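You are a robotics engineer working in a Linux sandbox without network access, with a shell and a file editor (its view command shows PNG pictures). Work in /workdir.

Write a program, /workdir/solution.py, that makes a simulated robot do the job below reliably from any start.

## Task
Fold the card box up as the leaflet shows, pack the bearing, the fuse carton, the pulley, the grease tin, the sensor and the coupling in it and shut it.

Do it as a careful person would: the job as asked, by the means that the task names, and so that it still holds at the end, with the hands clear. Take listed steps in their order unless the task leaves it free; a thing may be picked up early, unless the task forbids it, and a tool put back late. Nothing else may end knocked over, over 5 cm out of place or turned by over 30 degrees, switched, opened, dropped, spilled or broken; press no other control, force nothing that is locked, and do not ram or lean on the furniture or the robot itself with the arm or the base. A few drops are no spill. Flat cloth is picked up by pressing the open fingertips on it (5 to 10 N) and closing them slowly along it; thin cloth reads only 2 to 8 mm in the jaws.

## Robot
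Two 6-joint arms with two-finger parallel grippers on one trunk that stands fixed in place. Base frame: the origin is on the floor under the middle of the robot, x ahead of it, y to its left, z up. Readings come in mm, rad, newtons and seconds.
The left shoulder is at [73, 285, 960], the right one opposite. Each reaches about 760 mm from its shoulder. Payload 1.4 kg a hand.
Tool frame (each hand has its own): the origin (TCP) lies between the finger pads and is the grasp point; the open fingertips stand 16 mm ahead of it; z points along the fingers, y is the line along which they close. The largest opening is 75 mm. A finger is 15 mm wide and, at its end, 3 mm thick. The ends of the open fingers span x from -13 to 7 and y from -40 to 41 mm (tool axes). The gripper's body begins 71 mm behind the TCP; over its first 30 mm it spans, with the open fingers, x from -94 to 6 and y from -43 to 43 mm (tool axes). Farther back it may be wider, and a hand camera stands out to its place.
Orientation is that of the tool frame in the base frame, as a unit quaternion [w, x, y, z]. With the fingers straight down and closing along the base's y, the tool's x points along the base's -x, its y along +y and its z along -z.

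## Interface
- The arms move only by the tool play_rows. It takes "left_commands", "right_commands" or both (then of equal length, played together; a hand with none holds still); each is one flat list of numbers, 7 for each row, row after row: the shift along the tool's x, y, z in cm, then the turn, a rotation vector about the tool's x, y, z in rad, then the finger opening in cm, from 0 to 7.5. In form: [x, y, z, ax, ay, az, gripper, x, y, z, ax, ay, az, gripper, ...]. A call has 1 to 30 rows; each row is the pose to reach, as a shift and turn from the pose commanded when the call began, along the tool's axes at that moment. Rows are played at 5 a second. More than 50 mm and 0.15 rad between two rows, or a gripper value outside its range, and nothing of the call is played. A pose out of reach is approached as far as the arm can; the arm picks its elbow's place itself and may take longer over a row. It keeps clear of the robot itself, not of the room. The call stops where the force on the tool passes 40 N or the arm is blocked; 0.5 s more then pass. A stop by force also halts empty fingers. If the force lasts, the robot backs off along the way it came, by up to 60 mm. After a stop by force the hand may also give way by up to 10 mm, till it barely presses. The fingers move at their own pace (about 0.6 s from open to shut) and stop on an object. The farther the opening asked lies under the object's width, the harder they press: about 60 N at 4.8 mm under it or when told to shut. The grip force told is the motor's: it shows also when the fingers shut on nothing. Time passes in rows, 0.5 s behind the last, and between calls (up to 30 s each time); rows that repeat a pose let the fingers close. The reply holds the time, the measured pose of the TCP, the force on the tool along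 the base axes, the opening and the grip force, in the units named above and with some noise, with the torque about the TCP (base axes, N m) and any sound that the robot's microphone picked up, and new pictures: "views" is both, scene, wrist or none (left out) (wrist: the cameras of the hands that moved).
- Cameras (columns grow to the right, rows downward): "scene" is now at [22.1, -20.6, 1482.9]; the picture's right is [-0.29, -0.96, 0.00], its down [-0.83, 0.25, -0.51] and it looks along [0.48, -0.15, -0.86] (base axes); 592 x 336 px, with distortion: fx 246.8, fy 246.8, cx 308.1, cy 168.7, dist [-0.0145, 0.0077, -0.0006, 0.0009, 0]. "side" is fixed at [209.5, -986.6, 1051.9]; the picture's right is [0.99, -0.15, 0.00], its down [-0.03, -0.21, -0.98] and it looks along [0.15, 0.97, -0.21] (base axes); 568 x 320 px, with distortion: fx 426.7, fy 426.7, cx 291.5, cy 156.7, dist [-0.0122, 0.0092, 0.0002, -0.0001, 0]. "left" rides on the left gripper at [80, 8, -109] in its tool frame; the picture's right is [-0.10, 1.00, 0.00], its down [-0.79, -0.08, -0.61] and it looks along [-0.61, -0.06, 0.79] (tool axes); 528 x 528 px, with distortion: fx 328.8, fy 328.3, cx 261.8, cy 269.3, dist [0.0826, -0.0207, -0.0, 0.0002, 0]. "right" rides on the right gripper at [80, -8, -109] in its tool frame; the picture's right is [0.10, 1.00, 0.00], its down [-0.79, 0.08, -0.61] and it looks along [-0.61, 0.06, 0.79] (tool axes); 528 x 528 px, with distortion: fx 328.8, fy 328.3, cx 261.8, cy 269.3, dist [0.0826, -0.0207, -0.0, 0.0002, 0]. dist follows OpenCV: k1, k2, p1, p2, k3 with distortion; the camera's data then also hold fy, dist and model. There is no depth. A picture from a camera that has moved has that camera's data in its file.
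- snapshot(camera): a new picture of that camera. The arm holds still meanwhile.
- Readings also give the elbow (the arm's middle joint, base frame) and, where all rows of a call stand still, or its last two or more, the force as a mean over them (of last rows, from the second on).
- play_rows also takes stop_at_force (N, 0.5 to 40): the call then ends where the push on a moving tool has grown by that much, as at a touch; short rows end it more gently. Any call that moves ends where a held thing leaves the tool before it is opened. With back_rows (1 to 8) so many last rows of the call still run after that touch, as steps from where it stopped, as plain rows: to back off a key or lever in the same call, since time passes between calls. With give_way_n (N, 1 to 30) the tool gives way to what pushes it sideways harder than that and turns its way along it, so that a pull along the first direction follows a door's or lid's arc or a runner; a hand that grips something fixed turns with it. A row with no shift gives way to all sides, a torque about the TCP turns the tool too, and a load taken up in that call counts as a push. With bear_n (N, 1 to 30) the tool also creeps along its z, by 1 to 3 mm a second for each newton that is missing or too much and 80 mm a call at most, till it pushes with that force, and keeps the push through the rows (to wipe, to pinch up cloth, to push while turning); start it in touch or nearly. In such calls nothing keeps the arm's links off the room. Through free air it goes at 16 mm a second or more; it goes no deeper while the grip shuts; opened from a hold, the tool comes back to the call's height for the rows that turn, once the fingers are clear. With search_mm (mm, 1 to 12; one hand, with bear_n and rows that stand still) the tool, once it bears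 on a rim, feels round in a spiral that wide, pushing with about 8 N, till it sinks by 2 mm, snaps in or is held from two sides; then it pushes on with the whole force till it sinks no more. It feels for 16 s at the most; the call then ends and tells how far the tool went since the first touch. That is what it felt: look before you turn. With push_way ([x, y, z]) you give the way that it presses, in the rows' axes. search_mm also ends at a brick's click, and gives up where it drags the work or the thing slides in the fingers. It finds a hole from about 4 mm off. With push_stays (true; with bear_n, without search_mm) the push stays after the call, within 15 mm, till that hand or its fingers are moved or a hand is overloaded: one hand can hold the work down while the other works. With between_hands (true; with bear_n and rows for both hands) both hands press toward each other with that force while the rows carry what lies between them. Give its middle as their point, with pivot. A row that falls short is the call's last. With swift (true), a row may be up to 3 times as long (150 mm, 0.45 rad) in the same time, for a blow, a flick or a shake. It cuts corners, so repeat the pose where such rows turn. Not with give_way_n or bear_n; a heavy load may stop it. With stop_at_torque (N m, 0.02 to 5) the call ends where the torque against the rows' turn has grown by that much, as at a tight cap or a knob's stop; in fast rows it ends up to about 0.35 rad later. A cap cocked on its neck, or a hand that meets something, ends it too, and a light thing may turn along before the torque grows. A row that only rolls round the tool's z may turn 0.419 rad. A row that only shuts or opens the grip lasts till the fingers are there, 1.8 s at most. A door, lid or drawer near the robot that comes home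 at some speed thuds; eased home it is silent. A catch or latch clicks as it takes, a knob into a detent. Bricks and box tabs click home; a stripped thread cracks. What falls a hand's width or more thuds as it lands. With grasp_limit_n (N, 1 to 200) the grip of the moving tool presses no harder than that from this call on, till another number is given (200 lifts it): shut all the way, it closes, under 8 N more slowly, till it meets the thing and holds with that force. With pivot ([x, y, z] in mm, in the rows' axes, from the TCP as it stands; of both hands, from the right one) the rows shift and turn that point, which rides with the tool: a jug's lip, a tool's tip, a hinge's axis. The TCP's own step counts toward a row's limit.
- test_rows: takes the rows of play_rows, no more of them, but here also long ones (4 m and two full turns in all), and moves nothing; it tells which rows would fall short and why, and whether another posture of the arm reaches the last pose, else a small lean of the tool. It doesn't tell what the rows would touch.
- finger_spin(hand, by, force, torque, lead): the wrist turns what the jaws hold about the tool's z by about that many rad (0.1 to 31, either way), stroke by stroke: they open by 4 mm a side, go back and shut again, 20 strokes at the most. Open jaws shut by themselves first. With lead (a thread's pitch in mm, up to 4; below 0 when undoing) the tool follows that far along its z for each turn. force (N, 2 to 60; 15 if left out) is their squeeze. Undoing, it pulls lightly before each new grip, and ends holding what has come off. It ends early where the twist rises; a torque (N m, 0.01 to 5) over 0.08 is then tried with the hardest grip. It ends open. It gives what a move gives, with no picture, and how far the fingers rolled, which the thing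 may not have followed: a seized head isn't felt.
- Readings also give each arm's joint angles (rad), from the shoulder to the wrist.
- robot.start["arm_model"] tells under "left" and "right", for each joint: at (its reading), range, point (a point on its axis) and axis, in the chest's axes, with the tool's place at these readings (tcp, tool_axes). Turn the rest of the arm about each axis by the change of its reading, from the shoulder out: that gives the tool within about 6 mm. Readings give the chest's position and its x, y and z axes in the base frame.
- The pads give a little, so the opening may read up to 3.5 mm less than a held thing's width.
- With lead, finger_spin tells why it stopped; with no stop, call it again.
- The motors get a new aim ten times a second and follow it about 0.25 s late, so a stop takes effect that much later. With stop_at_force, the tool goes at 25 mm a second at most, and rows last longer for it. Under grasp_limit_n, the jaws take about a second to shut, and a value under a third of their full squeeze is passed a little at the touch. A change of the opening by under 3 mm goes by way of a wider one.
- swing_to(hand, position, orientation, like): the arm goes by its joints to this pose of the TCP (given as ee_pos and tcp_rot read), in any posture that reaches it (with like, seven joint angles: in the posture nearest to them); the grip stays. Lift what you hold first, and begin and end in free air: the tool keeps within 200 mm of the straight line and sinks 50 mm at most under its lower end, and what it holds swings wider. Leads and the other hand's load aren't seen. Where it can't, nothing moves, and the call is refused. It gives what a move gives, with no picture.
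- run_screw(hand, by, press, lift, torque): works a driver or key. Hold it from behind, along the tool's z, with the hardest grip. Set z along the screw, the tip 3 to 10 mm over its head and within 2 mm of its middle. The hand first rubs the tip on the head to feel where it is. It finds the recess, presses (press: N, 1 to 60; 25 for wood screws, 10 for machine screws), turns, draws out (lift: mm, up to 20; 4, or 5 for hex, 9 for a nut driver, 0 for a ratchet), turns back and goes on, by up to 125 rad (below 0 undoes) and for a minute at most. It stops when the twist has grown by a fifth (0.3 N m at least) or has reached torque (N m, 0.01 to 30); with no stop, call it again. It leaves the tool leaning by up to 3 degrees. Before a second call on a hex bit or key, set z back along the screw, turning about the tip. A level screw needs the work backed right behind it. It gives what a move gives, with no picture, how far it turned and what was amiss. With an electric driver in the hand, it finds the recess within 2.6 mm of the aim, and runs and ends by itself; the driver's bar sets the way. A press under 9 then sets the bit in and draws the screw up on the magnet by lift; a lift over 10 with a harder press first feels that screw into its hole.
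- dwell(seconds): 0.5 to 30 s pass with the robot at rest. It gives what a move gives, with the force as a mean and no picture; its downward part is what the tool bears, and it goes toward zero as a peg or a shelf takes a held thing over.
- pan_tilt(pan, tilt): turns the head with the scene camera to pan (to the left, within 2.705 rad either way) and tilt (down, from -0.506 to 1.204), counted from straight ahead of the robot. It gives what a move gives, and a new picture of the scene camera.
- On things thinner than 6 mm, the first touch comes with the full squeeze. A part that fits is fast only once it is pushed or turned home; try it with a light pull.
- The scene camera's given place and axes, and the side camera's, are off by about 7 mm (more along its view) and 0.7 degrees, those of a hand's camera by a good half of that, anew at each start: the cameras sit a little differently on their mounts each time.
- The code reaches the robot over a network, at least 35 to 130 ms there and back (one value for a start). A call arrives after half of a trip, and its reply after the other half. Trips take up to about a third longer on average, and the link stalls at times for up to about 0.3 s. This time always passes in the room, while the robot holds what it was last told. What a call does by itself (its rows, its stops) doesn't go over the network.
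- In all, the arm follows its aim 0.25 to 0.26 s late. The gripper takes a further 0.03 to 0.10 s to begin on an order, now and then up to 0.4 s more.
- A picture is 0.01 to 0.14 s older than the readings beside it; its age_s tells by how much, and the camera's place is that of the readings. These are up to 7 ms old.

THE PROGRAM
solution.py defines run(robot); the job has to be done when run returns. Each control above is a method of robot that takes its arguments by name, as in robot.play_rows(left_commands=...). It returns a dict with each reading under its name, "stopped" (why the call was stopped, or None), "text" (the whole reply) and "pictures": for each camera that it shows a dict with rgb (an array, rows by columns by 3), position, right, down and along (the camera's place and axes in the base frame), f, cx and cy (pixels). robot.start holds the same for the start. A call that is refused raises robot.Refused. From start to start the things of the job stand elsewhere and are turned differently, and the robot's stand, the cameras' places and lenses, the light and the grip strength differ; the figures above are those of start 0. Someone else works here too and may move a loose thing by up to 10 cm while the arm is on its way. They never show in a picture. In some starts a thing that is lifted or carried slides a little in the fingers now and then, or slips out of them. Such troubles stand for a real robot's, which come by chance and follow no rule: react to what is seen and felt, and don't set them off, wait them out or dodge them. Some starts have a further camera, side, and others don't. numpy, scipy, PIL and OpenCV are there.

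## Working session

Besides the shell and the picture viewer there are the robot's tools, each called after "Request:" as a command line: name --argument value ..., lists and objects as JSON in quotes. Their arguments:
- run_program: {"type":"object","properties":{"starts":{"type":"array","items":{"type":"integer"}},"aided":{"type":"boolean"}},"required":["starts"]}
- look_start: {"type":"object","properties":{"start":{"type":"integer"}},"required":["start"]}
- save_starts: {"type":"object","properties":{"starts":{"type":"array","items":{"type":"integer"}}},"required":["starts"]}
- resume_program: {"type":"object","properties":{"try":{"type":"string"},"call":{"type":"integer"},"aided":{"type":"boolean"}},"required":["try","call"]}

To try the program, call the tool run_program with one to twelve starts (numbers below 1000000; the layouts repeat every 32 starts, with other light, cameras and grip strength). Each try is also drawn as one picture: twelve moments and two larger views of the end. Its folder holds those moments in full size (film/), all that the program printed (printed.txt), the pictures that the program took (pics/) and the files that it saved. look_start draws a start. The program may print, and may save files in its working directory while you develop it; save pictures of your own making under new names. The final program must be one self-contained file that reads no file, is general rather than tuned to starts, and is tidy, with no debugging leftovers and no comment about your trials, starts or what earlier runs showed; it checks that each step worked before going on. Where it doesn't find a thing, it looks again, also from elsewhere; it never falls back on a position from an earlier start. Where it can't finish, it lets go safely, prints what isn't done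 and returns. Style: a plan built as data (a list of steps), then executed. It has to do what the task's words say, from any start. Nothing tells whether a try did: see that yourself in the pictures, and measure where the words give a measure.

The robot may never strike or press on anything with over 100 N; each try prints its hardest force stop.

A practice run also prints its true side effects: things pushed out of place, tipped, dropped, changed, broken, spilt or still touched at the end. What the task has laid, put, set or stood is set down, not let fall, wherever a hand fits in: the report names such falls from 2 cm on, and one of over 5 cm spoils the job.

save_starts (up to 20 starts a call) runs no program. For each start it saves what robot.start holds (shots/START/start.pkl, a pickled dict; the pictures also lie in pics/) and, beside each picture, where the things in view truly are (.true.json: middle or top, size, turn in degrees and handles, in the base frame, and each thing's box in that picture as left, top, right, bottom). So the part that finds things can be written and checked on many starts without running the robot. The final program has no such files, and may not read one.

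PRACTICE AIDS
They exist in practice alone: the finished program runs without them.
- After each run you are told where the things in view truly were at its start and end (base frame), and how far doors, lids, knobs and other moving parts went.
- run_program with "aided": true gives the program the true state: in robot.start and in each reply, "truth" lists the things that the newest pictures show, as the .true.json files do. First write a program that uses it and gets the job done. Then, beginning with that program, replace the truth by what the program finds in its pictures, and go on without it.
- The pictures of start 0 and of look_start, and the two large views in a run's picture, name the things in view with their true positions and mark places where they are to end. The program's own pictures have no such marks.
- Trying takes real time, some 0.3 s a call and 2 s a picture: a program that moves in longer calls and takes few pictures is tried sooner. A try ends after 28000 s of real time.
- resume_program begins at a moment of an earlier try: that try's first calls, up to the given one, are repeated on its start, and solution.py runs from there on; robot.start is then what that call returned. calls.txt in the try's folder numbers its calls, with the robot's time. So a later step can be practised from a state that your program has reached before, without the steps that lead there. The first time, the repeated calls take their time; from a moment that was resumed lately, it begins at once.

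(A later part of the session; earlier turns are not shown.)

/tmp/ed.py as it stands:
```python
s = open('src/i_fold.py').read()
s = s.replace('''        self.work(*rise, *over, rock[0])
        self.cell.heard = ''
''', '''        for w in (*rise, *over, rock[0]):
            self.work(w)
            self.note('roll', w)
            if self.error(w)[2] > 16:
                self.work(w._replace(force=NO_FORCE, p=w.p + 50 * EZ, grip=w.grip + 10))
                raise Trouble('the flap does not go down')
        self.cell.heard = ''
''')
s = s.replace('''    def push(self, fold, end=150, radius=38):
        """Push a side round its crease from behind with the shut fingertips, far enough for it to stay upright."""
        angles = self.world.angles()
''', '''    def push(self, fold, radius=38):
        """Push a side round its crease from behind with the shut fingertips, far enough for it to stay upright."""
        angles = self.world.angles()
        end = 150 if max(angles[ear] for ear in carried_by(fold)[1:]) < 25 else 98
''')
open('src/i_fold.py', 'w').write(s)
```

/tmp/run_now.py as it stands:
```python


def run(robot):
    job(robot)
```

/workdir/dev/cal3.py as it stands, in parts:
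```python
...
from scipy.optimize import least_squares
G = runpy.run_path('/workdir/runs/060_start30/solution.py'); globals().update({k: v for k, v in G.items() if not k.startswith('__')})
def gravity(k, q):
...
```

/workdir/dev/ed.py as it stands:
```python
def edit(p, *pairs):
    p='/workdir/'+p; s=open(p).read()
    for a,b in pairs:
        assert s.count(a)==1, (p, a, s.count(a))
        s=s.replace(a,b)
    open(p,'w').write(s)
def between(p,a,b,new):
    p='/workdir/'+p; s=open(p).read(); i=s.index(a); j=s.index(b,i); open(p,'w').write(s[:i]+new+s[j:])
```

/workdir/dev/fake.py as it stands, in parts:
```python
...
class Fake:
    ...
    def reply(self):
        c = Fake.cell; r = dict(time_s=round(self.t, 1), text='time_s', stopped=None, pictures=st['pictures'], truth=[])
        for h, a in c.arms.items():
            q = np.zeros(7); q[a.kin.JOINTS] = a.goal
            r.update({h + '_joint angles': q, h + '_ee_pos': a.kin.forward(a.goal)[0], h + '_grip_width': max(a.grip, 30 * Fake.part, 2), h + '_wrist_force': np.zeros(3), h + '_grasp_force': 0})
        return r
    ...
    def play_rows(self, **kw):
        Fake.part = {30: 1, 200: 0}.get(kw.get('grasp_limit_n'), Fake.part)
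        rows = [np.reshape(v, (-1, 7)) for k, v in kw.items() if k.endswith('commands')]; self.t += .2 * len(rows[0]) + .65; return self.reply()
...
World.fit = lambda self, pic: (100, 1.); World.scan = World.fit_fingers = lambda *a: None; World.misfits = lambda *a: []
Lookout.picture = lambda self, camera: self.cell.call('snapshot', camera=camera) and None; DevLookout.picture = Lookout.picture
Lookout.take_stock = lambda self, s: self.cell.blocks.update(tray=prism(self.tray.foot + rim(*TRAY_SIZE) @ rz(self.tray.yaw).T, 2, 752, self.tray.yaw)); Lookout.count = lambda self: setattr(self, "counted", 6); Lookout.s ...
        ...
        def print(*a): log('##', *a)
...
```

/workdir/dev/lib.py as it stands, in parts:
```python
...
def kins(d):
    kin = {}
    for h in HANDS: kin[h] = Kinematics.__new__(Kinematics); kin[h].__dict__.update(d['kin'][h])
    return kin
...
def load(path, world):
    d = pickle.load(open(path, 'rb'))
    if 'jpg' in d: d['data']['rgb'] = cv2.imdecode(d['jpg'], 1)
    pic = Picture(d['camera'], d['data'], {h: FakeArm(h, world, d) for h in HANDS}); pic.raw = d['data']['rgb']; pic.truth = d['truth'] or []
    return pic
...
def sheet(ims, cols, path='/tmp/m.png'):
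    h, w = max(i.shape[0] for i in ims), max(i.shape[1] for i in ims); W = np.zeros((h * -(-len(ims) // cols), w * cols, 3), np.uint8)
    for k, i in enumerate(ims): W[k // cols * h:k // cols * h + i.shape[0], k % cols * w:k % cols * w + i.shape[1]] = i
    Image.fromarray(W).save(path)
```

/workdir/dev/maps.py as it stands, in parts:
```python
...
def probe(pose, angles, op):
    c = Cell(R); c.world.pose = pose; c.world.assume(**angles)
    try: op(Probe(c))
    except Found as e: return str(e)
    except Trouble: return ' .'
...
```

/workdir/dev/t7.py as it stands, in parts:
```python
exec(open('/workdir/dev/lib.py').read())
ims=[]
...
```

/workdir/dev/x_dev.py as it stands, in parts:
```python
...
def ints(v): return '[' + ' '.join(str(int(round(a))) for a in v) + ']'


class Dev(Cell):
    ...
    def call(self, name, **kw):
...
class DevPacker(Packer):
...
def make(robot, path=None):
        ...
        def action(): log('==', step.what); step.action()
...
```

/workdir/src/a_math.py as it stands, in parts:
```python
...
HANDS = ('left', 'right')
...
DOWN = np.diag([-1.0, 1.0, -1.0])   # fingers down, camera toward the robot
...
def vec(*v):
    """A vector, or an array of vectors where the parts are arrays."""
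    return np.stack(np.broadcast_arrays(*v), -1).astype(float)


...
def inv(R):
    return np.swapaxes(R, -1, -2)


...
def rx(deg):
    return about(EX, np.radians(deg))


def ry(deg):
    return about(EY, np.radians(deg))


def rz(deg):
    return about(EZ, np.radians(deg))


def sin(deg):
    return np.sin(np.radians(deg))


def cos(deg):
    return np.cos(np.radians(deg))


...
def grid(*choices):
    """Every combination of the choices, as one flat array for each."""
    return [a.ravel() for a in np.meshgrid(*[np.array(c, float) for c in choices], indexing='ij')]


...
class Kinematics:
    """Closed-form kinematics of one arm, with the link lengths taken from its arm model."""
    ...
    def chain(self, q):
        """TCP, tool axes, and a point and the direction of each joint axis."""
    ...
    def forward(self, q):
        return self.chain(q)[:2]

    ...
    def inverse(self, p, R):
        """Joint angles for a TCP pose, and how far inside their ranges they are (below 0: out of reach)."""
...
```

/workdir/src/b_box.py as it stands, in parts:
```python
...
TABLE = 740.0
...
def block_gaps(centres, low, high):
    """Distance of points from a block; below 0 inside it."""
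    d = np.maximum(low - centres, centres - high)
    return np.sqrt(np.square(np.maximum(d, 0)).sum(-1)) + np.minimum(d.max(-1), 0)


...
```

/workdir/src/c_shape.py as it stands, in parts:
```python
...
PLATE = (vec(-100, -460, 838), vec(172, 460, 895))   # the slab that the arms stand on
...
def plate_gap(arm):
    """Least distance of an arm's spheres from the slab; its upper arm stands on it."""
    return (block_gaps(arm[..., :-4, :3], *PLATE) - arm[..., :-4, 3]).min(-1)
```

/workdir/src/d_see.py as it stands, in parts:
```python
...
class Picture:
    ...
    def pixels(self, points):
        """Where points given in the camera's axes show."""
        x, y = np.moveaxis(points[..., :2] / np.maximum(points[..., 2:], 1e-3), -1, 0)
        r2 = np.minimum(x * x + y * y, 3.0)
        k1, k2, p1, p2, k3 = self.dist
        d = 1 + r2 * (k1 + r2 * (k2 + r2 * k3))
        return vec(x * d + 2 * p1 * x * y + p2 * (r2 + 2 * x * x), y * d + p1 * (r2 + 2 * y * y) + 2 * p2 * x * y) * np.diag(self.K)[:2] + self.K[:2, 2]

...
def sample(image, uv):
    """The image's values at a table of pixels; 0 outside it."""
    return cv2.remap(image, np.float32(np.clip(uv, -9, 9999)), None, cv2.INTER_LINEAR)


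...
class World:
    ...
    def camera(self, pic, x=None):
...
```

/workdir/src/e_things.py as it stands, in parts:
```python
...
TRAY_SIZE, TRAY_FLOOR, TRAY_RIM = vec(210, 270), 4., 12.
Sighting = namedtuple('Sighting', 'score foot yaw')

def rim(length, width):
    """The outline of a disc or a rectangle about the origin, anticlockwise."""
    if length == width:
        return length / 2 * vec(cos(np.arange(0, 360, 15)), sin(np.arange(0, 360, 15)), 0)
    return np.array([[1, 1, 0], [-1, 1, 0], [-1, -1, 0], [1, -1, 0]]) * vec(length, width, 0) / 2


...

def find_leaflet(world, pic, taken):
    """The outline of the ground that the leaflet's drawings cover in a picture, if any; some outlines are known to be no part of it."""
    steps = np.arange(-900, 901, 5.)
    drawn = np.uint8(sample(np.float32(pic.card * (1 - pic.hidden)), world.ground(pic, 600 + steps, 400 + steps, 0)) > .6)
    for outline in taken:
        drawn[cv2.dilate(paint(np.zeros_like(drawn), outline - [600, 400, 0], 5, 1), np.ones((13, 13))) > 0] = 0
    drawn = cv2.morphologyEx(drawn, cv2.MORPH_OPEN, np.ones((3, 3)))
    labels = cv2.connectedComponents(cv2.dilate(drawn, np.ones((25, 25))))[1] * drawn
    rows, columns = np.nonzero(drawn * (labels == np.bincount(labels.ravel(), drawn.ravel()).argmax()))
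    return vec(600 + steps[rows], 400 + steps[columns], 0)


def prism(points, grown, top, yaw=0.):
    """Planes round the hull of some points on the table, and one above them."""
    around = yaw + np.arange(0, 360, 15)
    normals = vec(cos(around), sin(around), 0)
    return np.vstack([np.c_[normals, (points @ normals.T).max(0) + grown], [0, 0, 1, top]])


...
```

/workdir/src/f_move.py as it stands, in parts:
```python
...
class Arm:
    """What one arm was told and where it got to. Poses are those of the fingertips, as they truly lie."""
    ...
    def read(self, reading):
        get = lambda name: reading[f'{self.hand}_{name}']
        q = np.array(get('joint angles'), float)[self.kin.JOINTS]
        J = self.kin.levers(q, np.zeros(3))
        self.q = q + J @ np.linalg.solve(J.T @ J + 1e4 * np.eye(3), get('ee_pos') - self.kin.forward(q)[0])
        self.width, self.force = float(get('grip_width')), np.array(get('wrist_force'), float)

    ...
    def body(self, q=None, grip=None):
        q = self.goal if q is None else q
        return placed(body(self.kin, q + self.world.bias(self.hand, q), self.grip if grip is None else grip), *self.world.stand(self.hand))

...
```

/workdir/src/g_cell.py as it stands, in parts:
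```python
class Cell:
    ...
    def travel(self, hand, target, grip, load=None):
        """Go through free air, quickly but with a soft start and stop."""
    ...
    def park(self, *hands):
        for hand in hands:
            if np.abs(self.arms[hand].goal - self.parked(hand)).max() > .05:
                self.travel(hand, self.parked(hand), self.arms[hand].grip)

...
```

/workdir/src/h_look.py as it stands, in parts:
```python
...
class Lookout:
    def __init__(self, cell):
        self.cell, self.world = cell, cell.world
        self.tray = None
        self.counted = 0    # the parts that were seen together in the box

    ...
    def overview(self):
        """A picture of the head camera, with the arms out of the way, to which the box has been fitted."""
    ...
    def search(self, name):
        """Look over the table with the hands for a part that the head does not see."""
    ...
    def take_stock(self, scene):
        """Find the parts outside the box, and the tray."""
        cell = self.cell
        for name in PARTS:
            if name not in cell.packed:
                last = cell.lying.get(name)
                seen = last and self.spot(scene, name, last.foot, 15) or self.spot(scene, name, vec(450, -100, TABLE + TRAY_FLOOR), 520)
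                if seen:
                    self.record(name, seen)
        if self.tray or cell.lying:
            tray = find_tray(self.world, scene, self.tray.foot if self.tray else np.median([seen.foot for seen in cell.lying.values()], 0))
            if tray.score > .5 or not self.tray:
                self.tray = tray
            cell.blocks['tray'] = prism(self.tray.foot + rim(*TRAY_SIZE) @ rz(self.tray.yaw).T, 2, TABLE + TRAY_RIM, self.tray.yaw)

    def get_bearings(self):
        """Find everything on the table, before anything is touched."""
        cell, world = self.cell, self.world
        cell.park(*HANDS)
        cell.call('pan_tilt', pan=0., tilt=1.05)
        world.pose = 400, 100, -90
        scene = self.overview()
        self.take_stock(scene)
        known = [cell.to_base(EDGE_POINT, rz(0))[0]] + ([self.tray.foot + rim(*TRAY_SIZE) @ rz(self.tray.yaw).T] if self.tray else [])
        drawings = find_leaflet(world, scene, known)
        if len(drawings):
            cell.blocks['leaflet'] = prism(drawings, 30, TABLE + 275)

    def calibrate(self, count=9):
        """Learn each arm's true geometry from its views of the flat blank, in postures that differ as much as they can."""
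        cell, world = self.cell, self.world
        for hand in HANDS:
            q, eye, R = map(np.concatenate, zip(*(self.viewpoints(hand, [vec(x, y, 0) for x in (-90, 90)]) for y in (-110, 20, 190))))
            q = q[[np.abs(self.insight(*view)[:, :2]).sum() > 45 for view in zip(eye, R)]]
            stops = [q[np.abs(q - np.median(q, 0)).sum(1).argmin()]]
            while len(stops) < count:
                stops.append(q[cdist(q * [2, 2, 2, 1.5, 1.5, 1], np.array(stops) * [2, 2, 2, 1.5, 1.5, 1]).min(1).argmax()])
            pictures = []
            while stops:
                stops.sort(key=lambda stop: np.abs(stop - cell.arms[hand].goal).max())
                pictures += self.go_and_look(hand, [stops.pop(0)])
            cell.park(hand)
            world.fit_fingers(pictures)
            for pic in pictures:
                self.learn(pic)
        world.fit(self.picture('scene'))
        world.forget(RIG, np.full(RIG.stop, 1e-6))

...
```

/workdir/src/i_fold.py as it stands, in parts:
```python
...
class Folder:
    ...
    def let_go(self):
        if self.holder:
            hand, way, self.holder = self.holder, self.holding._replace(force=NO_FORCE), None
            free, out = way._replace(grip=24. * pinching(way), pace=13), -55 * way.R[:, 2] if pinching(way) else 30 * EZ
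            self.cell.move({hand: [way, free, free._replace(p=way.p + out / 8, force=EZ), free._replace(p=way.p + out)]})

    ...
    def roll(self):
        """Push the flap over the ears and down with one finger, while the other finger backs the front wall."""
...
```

View /tmp/m.png

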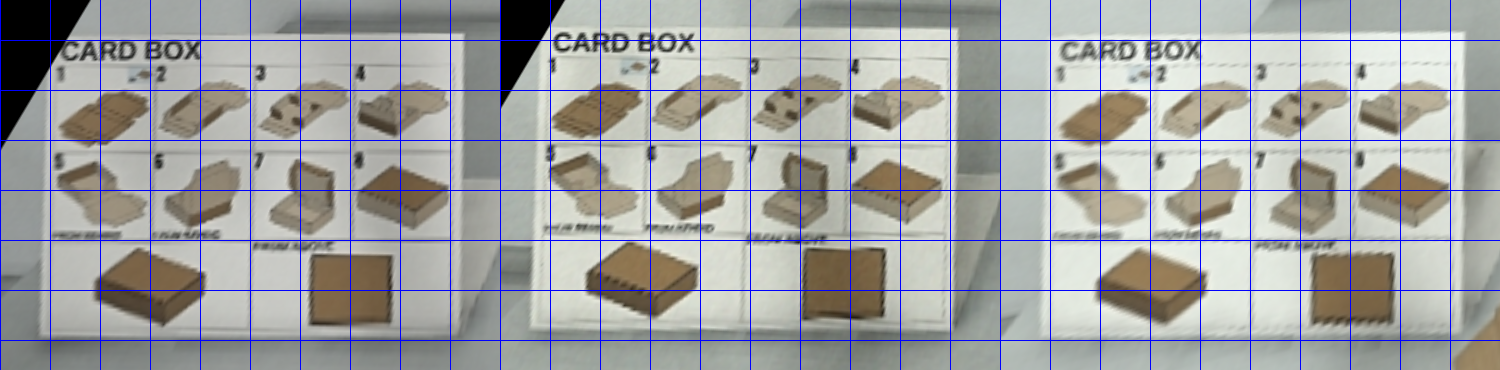

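```bash
cd /workdir; PYTHONPATH=dev python3 - <<'E'
from ed import *
between('src/e_things.py','def find_leaflet','def prism(','''def find_leaflet(world, pic, last):
    """The standing leaflet, by the pattern of its brown drawings; near where it was last seen, if anywhere."""
    drawings = [(x, y, 34, 22) for x in (-150, -50, 50, 150) for y in (148, 228)] + [(x, 53, 40, 34) for x in (-100, 100)] * 3
    x, y = np.transpose([(x + k * a * w, y + k * b * h) for k in (.6, 1.5) for x, y, w, h in drawings for a, b in ((1, 0), (-1, 0), (0, 1), (0, -1))])
    spots, weights = vec(x, y * cos(LEAFLET_SLOPE) - 93, y * sin(LEAFLET_SLOPE)), np.repeat([1, -1], len(x) // 2) / (len(x) / 2)
    (R, eye), best = world.camera(pic), last or Sighting(0., vec(650, 0, TABLE), -90.)
    for spans in ((100, 100, 20) if last else (280, 880, 40), (20, 20, 5)):
        x, y, yaw = grid(*(middle + np.arange(-span, span + 1, min(span / 4, step)) for middle, span, step in zip((*best.foot[:2], best.yaw), spans, (20, 20, 10))))
        points = spots @ inv(rz(yaw)) + vec(x, y, TABLE)[:, None]
        scores = sample(np.float32(pic.card * (1 - pic.hidden)), pic.pixels((points - eye) @ R)) @ weights
        i = scores.argmax()
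        best = Sighting(scores[i], vec(x[i], y[i], TABLE), yaw[i])
    return best


def leaflet_block(seen):
    """Planes round the leaflet and its foot."""
    face = rz(seen.yaw) @ vec(0, -sin(LEAFLET_SLOPE), cos(LEAFLET_SLOPE))
    return np.vstack([prism(seen.foot + rim(420, 193) @ rz(seen.yaw).T, 12, TABLE + 285, seen.yaw), [*face, face @ seen.foot + 105]])


''')
edit('src/e_things.py',("Sighting = namedtuple","LEAFLET_SLOPE = 62.\nSighting = namedtuple"))
edit('src/h_look.py',("        self.tray = None\n","        self.tray = self.leaflet = None\n"),
('''        """Find the parts outside the box, and the tray."""
        cell = self.cell
''','''        """Find the leaflet, the parts outside the box, and the tray."""
        cell, leaflet = self.cell, find_leaflet(self.world, scene, self.leaflet)
        if leaflet.score > (.75 * self.leaflet.score if self.leaflet else .25):
            self.leaflet, cell.blocks['leaflet'] = leaflet, leaflet_block(leaflet)
'''))
between('src/h_look.py',"        scene = self.overview()\n        self.take_stock(scene)\n        known","    def calibrate","        self.take_stock(self.overview())\n\n")
E
cat > dev/t6.py <<'E'
exec(open('/workdir/dev/lib.py').read())
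ims=[]
for f in sorted(glob.glob('runs/075_*/p004_scene.pkl')):
    d=pickle.load(open(f,'rb')); w=World(kins(d)); pic=load(f,w); t0=time.time()
    s=find_leaflet(w,pic,None); t1=time.time(); s2=find_leaflet(w,pic,s); im=cv2.resize(pic.raw,None,fx=1.5,fy=1.5); R,t=w.camera(pic)
    T=[t for t in d['truth'] if 'leaflet' in t['name']]
    print(f, round(s.score,2), s.foot, s.yaw, round(s2.score,2), s2.foot, s2.yaw, T and (T[0]['centre'],T[0]['yaw']), round(t1-t0,2), round(time.time()-t1,2))
    for P in (rim(420,193), np.array([[-210,-93,0],[210,-93,0],[210,47,265],[-210,47,265]])):
        cv2.polylines(im,[np.int32(pic.pixels((s2.foot+P@rz(s2.yaw).T-t)@R)*1.5)],True,(0,0,255),1)
    cv2.putText(im,f[9:16],(3,14),0,.5,(255,0,0),1); ims.append(im[40:330,:400])
sheet(ims,4)
k=w.kin['right']; print(k.limits.round(2).tolist(), k.links)
for q3 in np.arange(k.limits[2,0],k.limits[2,1],.2): 
    p=k.chain(vec(0,0,q3,0,1.57,0))[2]; print(round(q3,2), round(np.linalg.norm(p[3]-p[1])), end='; ')
E
python3 dev/t6.py
```

```text
runs/075_start32/p004_scene.pkl 0.79 [665. 530. 740.] -73.75 0.79 [665. 530. 740.] -73.75 [] 0.58 0.02
runs/075_start36/p004_scene.pkl 0.85 [635. 580. 740.] -95.0 0.85 [635. 580. 740.] -95.0 [] 0.31 0.02
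runs/075_start37/p004_scene.pkl 0.85 [690. 540. 740.] -93.75 0.85 [690. 540. 740.] -93.75 [] 0.3 0.02
runs/075_start39/p004_scene.pkl 0.78 [540. 580. 740.] -87.5 0.78 [540. 580. 740.] -87.5 ([538.0, 583.0, 873.0], -89.0) 0.3 0.02
runs/075_start41/p004_scene.pkl 0.78 [535. 545. 740.] -86.25 0.78 [535. 545. 740.] -86.25 ([525.0, 529.0, 873.0], -87.0) 0.31 0.02
runs/075_start43/p004_scene.pkl 0.79 [645. 520. 740.] -95.0 0.79 [645. 520. 740.] -95.0 [] 0.47 0.02
runs/075_start45/p004_scene.pkl 0.81 [640. 625. 740.] -108.75 0.81 [640. 625. 740.] -108.75 [] 0.35 0.02
runs/075_start49/p004_scene.pkl 0.76 [710. 665. 740.] -75.0 0.76 [710. 665. 740.] -75.0 [] 0.34 0.02
runs/075_start50/p004_scene.pkl 0.76 [515. 505. 740.] -103.75 0.76 [515. 505. 740.] -103.75 ([514.0, 505.0, 873.0], -105.0) 0.34 0.02
runs/075_start52/p004_scene.pkl 0.8 [650. 540. 740.] -71.25 0.8 [650. 540. 740.] -71.25 [] 0.34 0.02
runs/075_start53/p004_scene.pkl 0.81 [645. 535. 740.] -105.0 0.81 [645. 535. 740.] -105.0 [] 0.46 0.02
runs/075_start58/p004_scene.pkl 0.75 [640. 490. 740.] -102.5 0.75 [640. 490. 740.] -102.5 [] 0.34 0.02
[[-2.58, 3.02], [-1.54, 2.06], [0.03, 3.05], [-1.54, 1.54], [0.03, 3.11], [-2.06, 2.06]] [array([20.,  0.,  0.]), array([  0.1,   0. , 264. ]), array([245.,  -0.,  60.]), array([  0.,   0., -74.]), array([ 44. ,  -0. , 166.3])]
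0.03 514; 0.23 516; 0.43 514; 0.63 506; 0.83 494; 1.03 476; 1.23 454; 1.43 427; 1.63 396; 1.83 361; 2.03 322; 2.23 280; 2.43 236; 2.63 189; 2.83 140; 3.03 90; 
```

View /tmp/m.png

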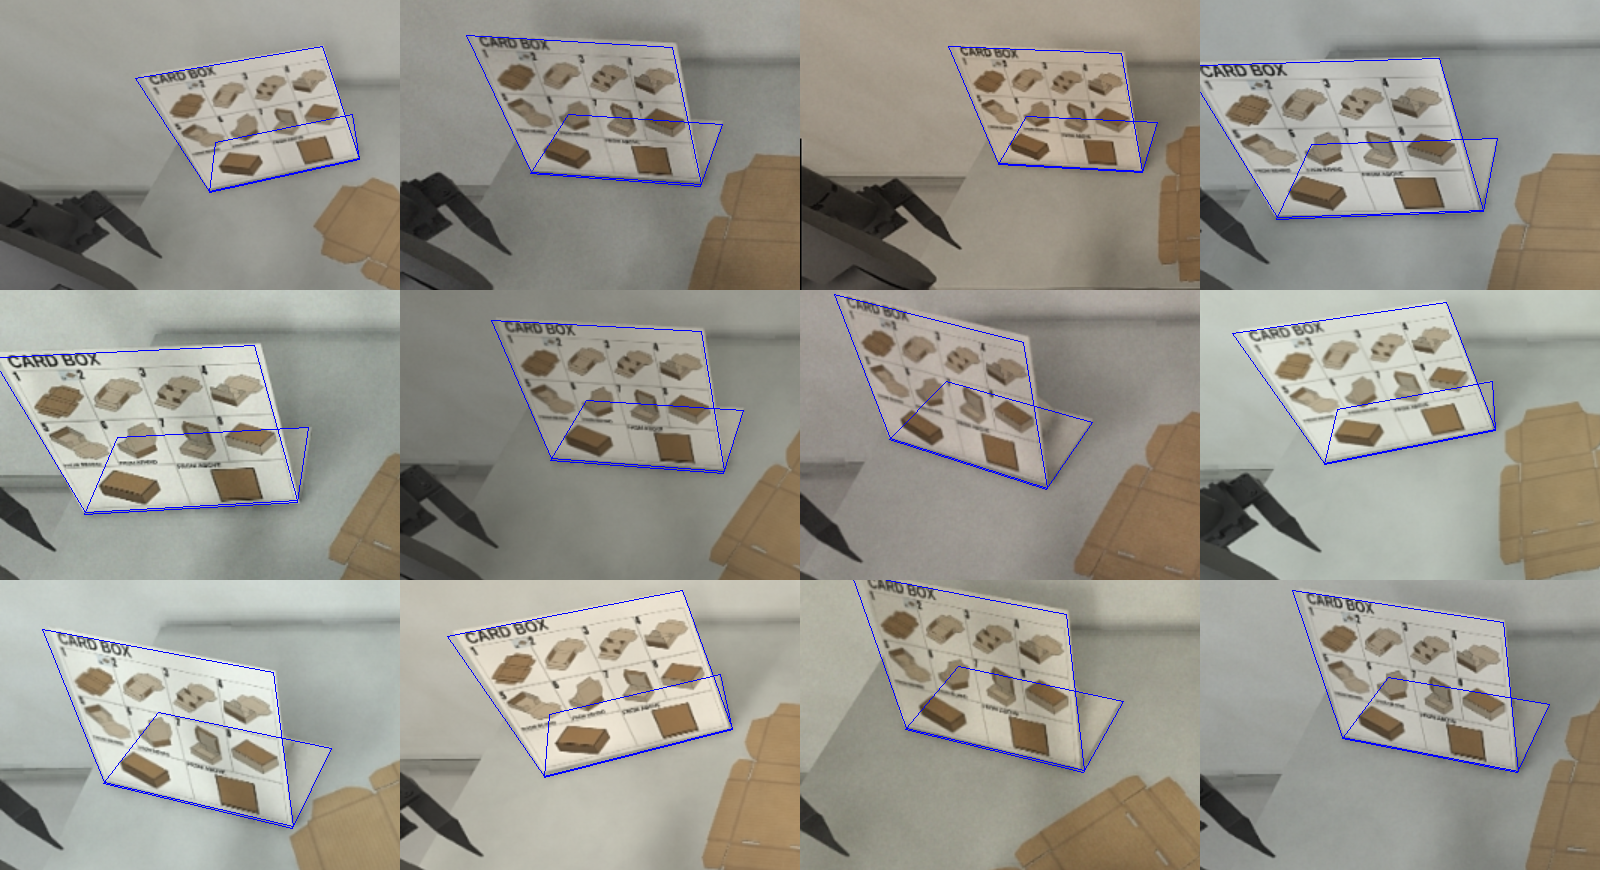

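```bash
cd /workdir; sed -i 's/rz(seen.yaw).T, 12, TABLE + 285/rz(seen.yaw).T, 16, TABLE + 285/' src/e_things.py; cat > dev/re.py.txt <<'E'
E
rm dev/re.py.txt; cat > dev/redo.py <<'E'
"""offline: replay one step from a state with a robot that follows its commands. usage: exec, then redo(state, step)"""
import os; os.environ['DRY']='1'
exec(open('/workdir/dev/lib.py').read())
os.makedirs('/tmp/redo',exist_ok=True)
def log(*a): VERB and print(*a)
VERB=False
class Fake:
    start=dict(time_s=0); t=0; hook=None
    def reply(self):
        r=dict(time_s=self.t,text='time_s',stopped=None,truth=[])
        for h,a in self.cell.arms.items():
            q=np.zeros(7); q[a.kin.JOINTS]=a.goal
            r.update({h+'_joint angles':q,h+'_ee_pos':a.kin.forward(a.goal)[0],h+'_grip_width':max(a.grip,2),h+'_wrist_force':np.zeros(3)})
        return r
    def __getattr__(self,n): return lambda **kw: self.reply()
def setup(state):
    r=Fake(); c,l,f,p,plan=make(r,'/workdir/runs/'+state); r.cell=c; l.glance=lambda hand: c.call('snapshot'); return c,l,f,p,plan
def redo(state,what,before=None):
    c,l,f,p,plan=setup(state); s=[s for s in plan if s.what==what][0]; f.homes=s.homes
    if before: before(c,l,f,p)
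    try: s.action(); f.let_go()
    except Trouble as e: print('##',e)
    return c,l,f,p
E
cat > dev/t8.py <<'E'
exec(open('/workdir/dev/redo.py').read())
rows0=Arm.rows
def rows(self,commands):
    B=body(self.kin,commands[:,:6],commands[-1,6]); g=block_gaps(B[:,:-4,:3],*PLATE)-B[:,:-4,3]; i,j=np.unravel_index(g.argmin(),g.shape)
    if g.min()<45: print(' ',self.hand,'row',i+1,'of',len(commands),'gap',round(g.min()),'ball',j-B.shape[1],ints(B[i,j]),'q',np.round(commands[i,:6],2).tolist(), 'rows',ints(g.min(1)[-8:]))
    return rows0(self,commands)
Arm.rows=rows
for st,w in (('075_start53/state_45.pkl','lift the right side'),('075_start53/state_185.pkl','fold the back right ear in'),('075_start41/state_235.pkl','crease the front wall'),('075_start53/state_54.pkl','lift the right side')):
    print(st); redo(st,w)
E
python3 dev/t8.py; grep -n "^SURVEY 5[0-9] \|^> 5" -A3 runs/075_start53/log.txt | cut -c1-160 | head
```

```text
075_start53/state_45.pkl
  right row 21 of 21 gap -5 ball -37 [182 229 854 15] q [1.27, 1.08, 1.03, 0.57, 1.58, -1.42] rows [180 166 120 80 49 26 9 -5]
  right row 1 of 9 gap -6 ball -37 [181 225 839 15] q [1.27, 1.1, 1.06, 0.55, 1.58, -1.41] rows [-3 -1 0 -3 1 1 0 -4]
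  right row 1 of 8 gap -4 ball -11 [204 163 921 46] q [1.27, 1.22, 1.12, 0.65, 1.53, -1.38] rows [-4 -4 -4 -4 -4 -4 -4 -4]
  right row 1 of 19 gap -3 ball -11 [205 163 922 46] q [1.27, 1.22, 1.12, 0.65, 1.53, -1.38] rows [15 15 15 15 15 15 15 15]
  right row 5 of 9 gap -4 ball -11 [204 163 921 46] q [1.27, 1.22, 1.12, 0.65, 1.53, -1.38] rows [5 0 -2 -4 -4 -4 -4 -4]
  right row 1 of 8 gap -4 ball -11 [204 163 921 46] q [1.27, 1.22, 1.12, 0.65, 1.53, -1.38] rows [-4 -4 -4 -4 -4 -4 -4 -4]
  right row 1 of 19 gap -3 ball -11 [205 163 922 46] q [1.27, 1.22, 1.12, 0.65, 1.53, -1.38] rows [15 15 15 15 15 15 15 15]
  right row 5 of 9 gap -4 ball -11 [204 163 921 46] q [1.27, 1.22, 1.12, 0.65, 1.53, -1.38] rows [5 0 -2 -4 -4 -4 -4 -4]
  right row 3 of 9 gap -3 ball -20 [186 236 831 18] q [1.27, 1.15, 1.08, 0.55, 1.57, -1.4] rows [2 -3 0 0 -2 3 3 3]
075_start53/state_185.pkl
  left row 14 of 14 gap 22 ball -15 [216 133 843 22] q [0.42, 0.3, 2.53, -0.24, 1.51, 0.73] rows [110 90 65 37 25 25 24 22]
  left row 7 of 7 gap 9 ball -15 [182 153 809 22] q [0.42, 0.45, 2.58, -0.23, 1.55, 0.7] rows [23 25 25 26 22 14 9]
  left row 8 of 30 gap 9 ball -15 [184 151 810 22] q [0.42, 0.45, 2.58, -0.24, 1.54, 0.71] rows [12 12 12 12 12 12 12 11]
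  left row 1 of 14 gap 9 ball -15 [182 153 809 22] q [0.42, 0.45, 2.58, -0.23, 1.55, 0.7] rows [9 9 9 9 9 9 9 9]
  left row 1 of 7 gap 15 ball -15 [199 143 813 22] q [0.42, 0.43, 2.56, -0.3, 1.53, 0.72] rows [15 26 26 32 32 32 30]
075_start41/state_235.pkl
  left row 6 of 6 gap 24 ball -15 [218 177 837 22] q [0.49, 0.29, 2.44, -0.01, 1.84, 0.4] rows [67 63 53 43 33 24]
  left row 6 of 6 gap 9 ball -14 [216 173 912 38] q [0.69, 0.29, 2.87, -0.74, 2.13, 0.39] rows [16 12 12 16 24 9]
  left row 2 of 15 gap 18 ball -15 [203 176 813 22] q [0.57, 0.2, 2.67, -0.37, 1.98, 0.42] rows [70 71 73 73 73 75 77 81]
075_start53/state_54.pkl
  right row 21 of 21 gap -4 ball -37 [183 229 853 15] q [1.27, 1.08, 1.03, 0.57, 1.6, -1.42] rows [180 165 120 81 49 26 9 -4]
  right row 1 of 9 gap -6 ball -37 [181 225 838 15] q [1.27, 1.1, 1.06, 0.55, 1.6, -1.41] rows [-2 0 0 -3 1 0 -2 -5]
  right row 1 of 8 gap -5 ball -11 [203 163 921 46] q [1.27, 1.22, 1.12, 0.65, 1.54, -1.38] rows [-5 -5 -5 -5 -5 -5 -5 -5]
  right row 1 of 19 gap -4 ball -11 [204 163 922 46] q [1.27, 1.22, 1.12, 0.65, 1.54, -1.38] rows [14 14 14 14 14 14 14 14]
  right row 5 of 9 gap -5 ball -11 [203 163 921 46] q [1.27, 1.22, 1.12, 0.65, 1.54, -1.38] rows [4 0 -3 -5 -5 -5 -5 -5]
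  right row 1 of 8 gap -5 ball -11 [203 163 921 46] q [1.27, 1.22, 1.12, 0.65, 1.54, -1.38] rows [-5 -5 -5 -5 -5 -5 -5 -5]
  right row 1 of 19 gap -4 ball -11 [204 163 922 46] q [1.27, 1.22, 1.12, 0.65, 1.54, -1.38] rows [14 14 14 14 14 14 14 14]
  right row 5 of 9 gap -5 ball -11 [203 163 921 46] q [1.27, 1.22, 1.12, 0.65, 1.54, -1.38] rows [4 0 -3 -5 -5 -5 -5 -5]
  right row 3 of 9 gap -3 ball -20 [186 236 831 18] q [1.27, 1.15, 1.08, 0.55, 1.58, -1.4] rows [1 -3 0 0 -2 3 3 3]
8:SURVEY 54 t 91 cpu 12 [323 272 41] [ 5.2  0.5 -0.4]  lying 6 packed 0
9-== lift the right side
10-  station [323 272 41]2.7 [398 212 41]2.9 [368 197 41]2.6 [398 257 41]3.0 4 3.1s
11:> 54 left p [127 0 34] z [-12 17 -98] x [2 98 17] hold [-18 0 4] [37 17 -91] [42 -91 0] -13
12-   settle right [3 14 -13 -9 10 -13] [4 13 -8 -9 9 -9] [ 1.1  3.2 -2.3] [-0.9 -2.3 -9.1]
13-   glance 58 right [0.1 0.9 0.1]
14-   settle left [0 5 -1 -1 1 2] [4 13 -8 -9 -9 9] [-0.5 -0.  -1.8] [-0.5 -0.  -1.8]
```

```bash
cd /workdir; cat dev/mk.sh; dev/mk.sh <<'E'


def run(robot):
    c = Dev(robot); c.park(*HANDS); rng = np.random.default_rng(1); a = c.arms['left']; kin = a.kin
    def err(): return ints((a.told - a.q) * 1000), ints(kin.forward(a.told)[0] - kin.forward(a.q)[0])
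    q0 = kin.inverse(vec(340, 120, 930), DOWN)[0]; c.travel('left', q0, 20.); print('sync', *err())
    out = []
    for k in range(110):
        R = rz(rng.uniform(-120, 60)) @ ry(rng.uniform(-35, 35)) @ rx(rng.uniform(-35, 35)) @ rz(rng.uniform(-90, 90)) @ DOWN
        y, z = rng.uniform(-150, 260), rng.uniform(715, 810)
        xs = np.arange(420, 150, -3.); q, m = kin.inverse(vec(xs, y, z), R); g = plate_gap(body(kin, q, 0.))
        if not (g < -12).any(): continue
        j = np.argmax(g < -12); i = max(j - 27, 0)
        if m[i:j].min() < .05 or j < 10: continue
        told, grip = a.told, a.grip; rows = a.rows(np.c_[q[i:j], np.zeros(j - i)]); a.told, a.grip = told, grip
        t = robot.test_rows(left_commands=rows)['text']; out.append((q[i:j], t))
    pickle.dump(out, open('probe.pkl', 'wb')); print(len(out), out[0][1][:600])
    # an out-of-reach last row, then back
    p0, R0 = kin.forward(a.told)
    r = robot.play_rows(left_commands=[v for k in range(1, 7) for v in (3. * k, 0, 1. * k, 0, 0, 0, 2)]); print(r['text'][-400:]); a.read(r); print('at', ints(kin.forward(a.q)[0]), 'asked', ints(p0 + R0 @ vec(180, 0, 60)))
    r = robot.play_rows(left_commands=[v for k in range(1, 7) for v in (-3. * k, 0, -1. * k, 0, 0, 0, 2)]); a.read(r); print('back', *err())
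    for k in range(3):
        q = np.zeros(7); q[kin.JOINTS] = a.told; p, R = kin.forward(a.told); t0 = r['time_s']
        r = c.call('swing_to', hand='left', position=list(map(float, p)), orientation=list(map(float, np.roll(Rotation.from_matrix(R).as_quat(), 1))), like=list(map(float, q))); print('swung', *err(), r['time_s'] - t0, r['left_grip_width'])
        c.travel('left', q0 + .2 * (k + 1) * vec(1, 0, 0, 0, 0, 0), 20.); print('sync', *err(), ints(a.lead * 1000)); r = c.reply
E
```

```text
#!/bin/bash
cd /workdir; cat > /tmp/run_now.py; cat src/*.py dev/x_dev.py /tmp/run_now.py > solution.py; python3 -m py_compile solution.py
```

Request:
run_program --starts '[3]'

```text
start 3: the program ran to its end; ended at 23 s after 93 calls; force stops 0; side effects: none; picture: runs/076_start3/film.png
truly, at the start (base frame, mm): card box middle [377.0, 257.0, 741.0], turned -95.0 degrees; bearing middle [588.0, -80.0, 752.0], turned -178.0 degrees; card box inside top [379.0, 257.0, 743.0], turned -95.0 degrees; fuse carton middle [498.0, -75.0, 753.0], turned 173.0 degrees; pulley middle [584.0, -160.0, 754.0], turned 177.0 degrees; grease tin middle [494.0, -154.0, 753.0], turned -171.0 degrees; sensor middle [575.0, -240.0, 753.0], turned 180.0 degrees; coupling middle [489.0, -234.0, 755.0], turned 177.0 degrees; card box right side middle [368.0, 141.0, 741.0], turned to 0.0 degrees (shut 90.0, open 0.0); card box right front ear middle [266.0, 149.0, 741.0], turned to -0.0 degrees (shut 90.0, open 0.0); card box right back ear middle [468.0, 133.0, 741.0], turned to 0.0 degrees (shut 90.0, open 0.0); card box front wall middle [276.0, 265.0, 741.0], turned to -0.0 degrees (shut 90.0, open 0.0); spares tray middle [539.0, -157.0, 746.0], turned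 177.0 degrees; card box wall top middle [248.0, 267.0, 741.0], turned to -0.0 degrees (shut 90.0, open 0.0); card box inner wall middle [221.0, 269.0, 741.0], turned to -0.0 degrees (shut 90.0, open 0.0); card box back wall middle [478.0, 249.0, 741.0], turned to -0.0 degrees (shut 90.0, open 0.0)
truly, at the end (base frame, mm): card box middle [377.0, 257.0, 741.0], turned -95.0 degrees; bearing middle [588.0, -80.0, 752.0], turned -178.0 degrees; card box inside top [379.0, 257.0, 743.0], turned -95.0 degrees; fuse carton middle [498.0, -75.0, 753.0], turned 173.0 degrees; pulley middle [584.0, -160.0, 754.0], turned 177.0 degrees; grease tin middle [494.0, -154.0, 753.0], turned -171.0 degrees; sensor middle [575.0, -240.0, 753.0], turned 180.0 degrees; coupling middle [489.0, -234.0, 755.0], turned 177.0 degrees; card box right front ear middle [266.0, 149.0, 741.0], turned to -0.0 degrees (shut 90.0, open 0.0); card box right side middle [368.0, 141.0, 741.0], turned to 0.0 degrees (shut 90.0, open 0.0); card box inner wall middle [221.0, 269.0, 741.0], turned to -0.0 degrees (shut 90.0, open 0.0); card box wall top middle [248.0, 267.0, 741.0], turned to -0.0 degrees (shut 90.0, open 0.0); card box front wall middle [276.0, 265.0, 741.0], turned to -0.0 degrees (shut 90.0, open 0.0); card box right back ear middle [468.0, 133.0, 741.0], turned to 0.0 degrees (shut 90.0, open 0.0); card box back wall middle [478.0, 249.0, 741.0], turned to -0.0 degrees (shut 90.0, open 0.0); spares tray middle [539.0, -157.0, 746.0], turned 177.0 degrees
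truly, parts that move: card box right side turns from 90 (shut) to 0 (open) degrees: 0 at the start, 0 to 0 on the way, 0 at the end; card box right front ear turns from 90 (shut) to 0 (open) degrees: -0 at the start, -0 to -0 on the way, -0 at the end; card box right back ear turns from 90 (shut) to 0 (open) degrees: 0 at the start, 0 to 0 on the way, 0 at the end; card box front wall turns from 90 (shut) to 0 (open) degrees: -0 at the start, -0 to -0 on the way, -0 at the end; card box wall top turns from 90 (shut) to 0 (open) degrees: -0 at the start, -0 to -0 on the way, -0 at the end; card box inner wall turns from 90 (shut) to 0 (open) degrees: -0 at the start, -0 to -0 on the way, -0 at the end; card box back wall turns from 90 (shut) to 0 (open) degrees: -0 at the start, -0 to -0 on the way, -0 at the end; card box left front ear turns from 90 (shut) to 0 (open) degrees: -0 at the start, -0 to -0 on the way, -0 at the end
sync [2 15 -6 -4 -4 4] [1 -2 -3]
82 every row is in reach
: [1.4, -1.9, 1.1]
right_wrist_torque: [-0.02, -0.02, 0.02]
right_grip_width: 75.0
right_grasp_force: 0.1
right_joint angles: [-0.99, 0.094, 0.0, 1.573, 1.431, 1.599, -0.035]
right_elbow: [85.1, -338.0, 1222.9]
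left joints allow a turn about the tool's z of: [0.0, 0.0]
chest position: [-0.1, -0.1, 960.1]
chest axes: [[1.0, 0.0, 0.0], [0.0, 1.0, 0.0], [0.0, 0.0, 1.0]]
head pan, tilt: [0.115, 1.044]
at [171 114 871] asked [161 113 867]
back [6 -16 41 -11 -4 6] [-8 2 -4]
swung [0 -15 10 -4 -4 2] [-1 0 3] 0.8000000000000007 19.7
sync [5 -17 11 1 6 -8] [-2 2 3] [4 3 -3 1 7 -1]
swung [5 -16 6 1 7 -8] [-1 1 4] 0.7999999999999972 19.7
sync [11 -18 15 -4 -1 -3] [-5 0 2] [4 3 -3 1 -3 -1]
swung [6 -14 5 -3 -1 -5] [-2 -1 3] 0.6999999999999993 19.7
sync [5 -10 3 -5 1 -5] [-1 -1 2] [4 3 -3 1 -3 -1]
```

```bash
cd /workdir; cat > dev/t9.py <<'E'
exec(open('/workdir/dev/lib.py').read())
st=pickle.load(open('shots/3/start.pkl','rb')); kin=Kinematics(st,'left')
out=pickle.load(open('runs/076_start3/probe.pkl','rb')); print([t[:260] for q,t in out if 'every' not in t][:2])
res={}
for q,t in out:
    B=body(kin,q,0.); g=block_gaps(B[:,:-4,:3],*PLATE)-B[:,:-4,3]
    m=re.search(r'row (\d+)',t); i=int(m[1])-1 if m else len(q)-1
    j=g[i].argmin(); res.setdefault(int(j-B.shape[1]),[]).append((f'{g[i,j]:.0f}'+('' if m else '-')+('' if not m or 'body' in t else '?')+('!' if i==0 else '')+f'z{B[i,j,2]:.0f}'))
for k in sorted(res): print(k,body(kin,q[0],0.)[k,3],*res[k])
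E
python3 dev/t9.py
```

```text
["left hand would fall short: row 24, 25, 26, 27 (row 24: the arm would meet the robot's body; short by 5.0 mm and 0.0 rad; no clear posture reaches the last pose from here)", "left hand would fall short: row 5, 6, 7, 8, 9, 10, 11, 12, 13, 14, 15, 16, 17, 18, 19, 20, 21, 22, 23, 24, 25, 26, 27 (row 5: the arm would meet the robot's body; short by 6.0 mm and 0.0 rad; no clear posture reaches the last pose from here; it does with the t"]
-86 8.0 -2z842
-57 6.0 2z834
-41 11.0 -9z884 -9-z879
-40 15.0 -10-z873 -11z878 -11-z867 -11-z836 -10-z897 -10z833 -12-z848 -10-z862
-37 15.0 19z804
-36 15.0 -11-z899
-28 15.0 -12-z879 -7z885 -10-z890 -11-z846 -3z858 5z896
-25 15.0 -10-z860 -8z891 -9-z869 -4z850
-22 31.0 -11-z909
-15 22.0 -12-z882 -12-z869 -9-z860 -11-z836 -11-z871 -10-z884 -10-z864 -9-z862 -3z820 -11-z889 -8!z824 -11-z866 -10-z835 -9-z871 -12-z895 -9-z853 -11-z830 -11-z843 24!z793 -9-z866 -11-z887 -11-z904 -10-z883 -10-z874 -11-z834 -11-z889 -11-z838 -10-z866 -10-z898 -9-z874 -9-z876 -12-z865 -10-z891 -10-z873 8!z808 -12-z890 -12-z832 -10-z859 -10-z867 -9-z874 17z799 -12-z875 -9-z867 -9-z863 26z791 -10-z866 -12-z833 -11-z847 -12-z858 -10-z870
-14 38.0 -11-z913 -11-z855 -1z882 -12-z860 1z896 -11-z881
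-11 46.0 -10-z913
```

```bash
cd /workdir; cat >> dev/t9.py <<'E'
for q,t in out:
    m=re.search(r'row (\d+)',t); i=int(m[1])-1 if m else len(q)-1
    if not m: continue
    B=body(kin,q[i],0.)[:-4]; j=(B[:,0]-B[:,3]).argmin(); p,R=kin.forward(q[i])
    print(i, 'rear',j-len(B)-4,ints(B[j]),'cam',ints(B[-11,:3]),'tcp',ints(p),'wrist',ints(B[-10,:3]),np.round(q[i],1).tolist(), re.search(r': ([^:;]*;[^;]*)',t[25:])[1][-45:])
print('free'); L=[]
for q,t in out:
    if 'every' in t: B=body(kin,q[-1],0.)[:-4]; j=(B[:,0]-B[:,3]).argmin(); L.append((B[j,2],j-len(B)-4,ints(B[j,:3])))
print([l[1:] for l in sorted(L)][:16])
E
python3 dev/t9.py | tail -n +13
```

```text
-11 46.0 -10-z913
23 rear -10 [145 144 1172 62] cam [114 -79 936] tcp [171 -84 807] wrist [247 -45 956] [1.1, 0.6, 1.8, 0.7, 1.3, 1.3] the robot's body; short by 5.0 mm and 0.0 rad
4 rear -10 [142 234 1210 62] cam [179 148 820] tcp [303 123 758] wrist [267 134 926] [0.7, 0.3, 2.5, -0.1, 1.8, 0.4] the robot's body; short by 6.0 mm and 0.0 rad
26 rear -10 [146 162 1182 62] cam [316 63 836] tcp [225 -22 770] wrist [249 -1 939] [1.0, 0.6, 2.0, 0.5, 1.1, -1.4] the robot's body; short by 5.0 mm and 0.0 rad
0 rear -10 [180 146 1158 62] cam [152 -10 824] tcp [240 -63 728] wrist [278 21 873] [0.9, 0.7, 2.1, -0.2, 1.3, 1.0]  robot's body; short by 52.0 mm and 0.087 rad
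21 rear -10 [152 171 1185 62] cam [137 65 932] tcp [174 10 808] wrist [264 14 954] [1.0, 0.6, 1.9, 0.7, 1.2, 0.5] the robot's body; short by 6.0 mm and 0.0 rad
25 rear -10 [149 145 1171 62] cam [142 62 932] tcp [177 12 804] wrist [247 -26 957] [1.1, 0.6, 1.8, 0.9, 1.4, 0.3] the robot's body; short by 3.0 mm and 0.0 rad
26 rear -10 [141 183 1194 62] cam [254 133 874] tcp [180 35 806] wrist [248 28 964] [1.0, 0.5, 2.0, 0.8, 1.0, -1.0] the robot's body; short by 5.0 mm and 0.0 rad
14 rear -37 [169 312 804 15] cam [269 173 820] tcp [195 235 717] wrist [242 300 869] [0.0, 0.6, 2.6, 0.4, 1.4, 1.9] the robot's body; short by 5.0 mm and 0.0 rad
23 rear -10 [154 191 1193 62] cam [146 176 768] tcp [252 99 718] wrist [209 128 882] [0.9, 0.5, 2.7, -0.6, 1.7, 0.2] the robot's body; short by 5.0 mm and 0.0 rad
0 rear -10 [178 190 1183 62] cam [177 110 793] tcp [279 41 724] wrist [278 96 887] [0.7, 0.6, 2.4, -0.3, 1.4, 0.4]  robot's body; short by 14.0 mm and 0.035 rad
25 rear -10 [118 287 1221 62] cam [218 124 929] tcp [177 183 808] wrist [240 260 949] [0.2, 0.2, 2.6, 0.7, 1.3, 1.7] the robot's body; short by 5.0 mm and 0.0 rad
22 rear -10 [135 130 1165 62] cam [308 36 865] tcp [258 -37 755] wrist [214 -49 921] [1.2, 0.7, 1.9, 0.4, 1.6, -1.2] the robot's body; short by 3.0 mm and 0.0 rad
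22 rear -10 [150 277 1214 62] cam [196 129 857] tcp [198 201 736] wrist [211 262 896] [0.2, 0.3, 2.8, 0.0, 1.5, 1.7] the robot's body; short by 5.0 mm and 0.0 rad
23 rear -10 [169 149 1165 62] cam [146 114 929] tcp [174 107 791] wrist [256 30 921] [0.9, 0.7, 1.9, 1.0, 1.5, 0.3] the robot's body; short by 3.0 mm and 0.0 rad
0 rear -10 [172 240 1201 62] cam [172 206 808] tcp [288 208 728] wrist [276 184 898] [0.5, 0.4, 2.6, -0.1, 1.8, 0.4]  robot's body; short by 32.0 mm and 0.052 rad
24 rear -10 [189 244 1195 62] cam [210 85 890] tcp [168 145 770] wrist [258 215 899] [0.4, 0.5, 2.5, 0.6, 1.2, 1.7] the robot's body; short by 5.0 mm and 0.0 rad
3 rear -10 [162 187 1189 62] cam [180 96 799] tcp [297 54 735] wrist [267 70 903] [0.8, 0.5, 2.3, -0.1, 1.8, 0.5] the robot's body; short by 4.0 mm and 0.0 rad
2 rear -10 [175 150 1163 62] cam [179 -30 791] tcp [303 -57 730] wrist [272 24 879] [0.9, 0.7, 2.2, -0.4, 1.7, 1.1] the robot's body; short by 4.0 mm and 0.0 rad
21 rear -10 [148 233 1208 62] cam [216 265 911] tcp [180 174 810] wrist [266 144 956] [0.6, 0.3, 2.3, 0.9, 1.2, -0.8] the robot's body; short by 4.0 mm and 0.0 rad
free
[(np.int64(-110), '[146 56 710]'), (np.int64(-15), '[184 107 870]'), (np.int64(-15), '[183 199 871]'), (np.int64(-15), '[182 260 875]'), (np.int64(-10), '[174 64 1065]'), (np.int64(-10), '[132 50 1069]'), (np.int64(-10), '[192 85 1085]'), (np.int64(-10), '[202 93 1088]'), (np.int64(-10), '[185 83 1089]'), (np.int64(-10), '[194 90 1091]'), (np.int64(-10), '[176 81 1093]'), (np.int64(-10), '[197 100 1102]'), (np.int64(-10), '[190 99 1107]'), (np.int64(-10), '[216 128 1117]'), (np.int64(-10), '[135 82 1120]'), (np.int64(-10), '[161 94 1121]')]
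```

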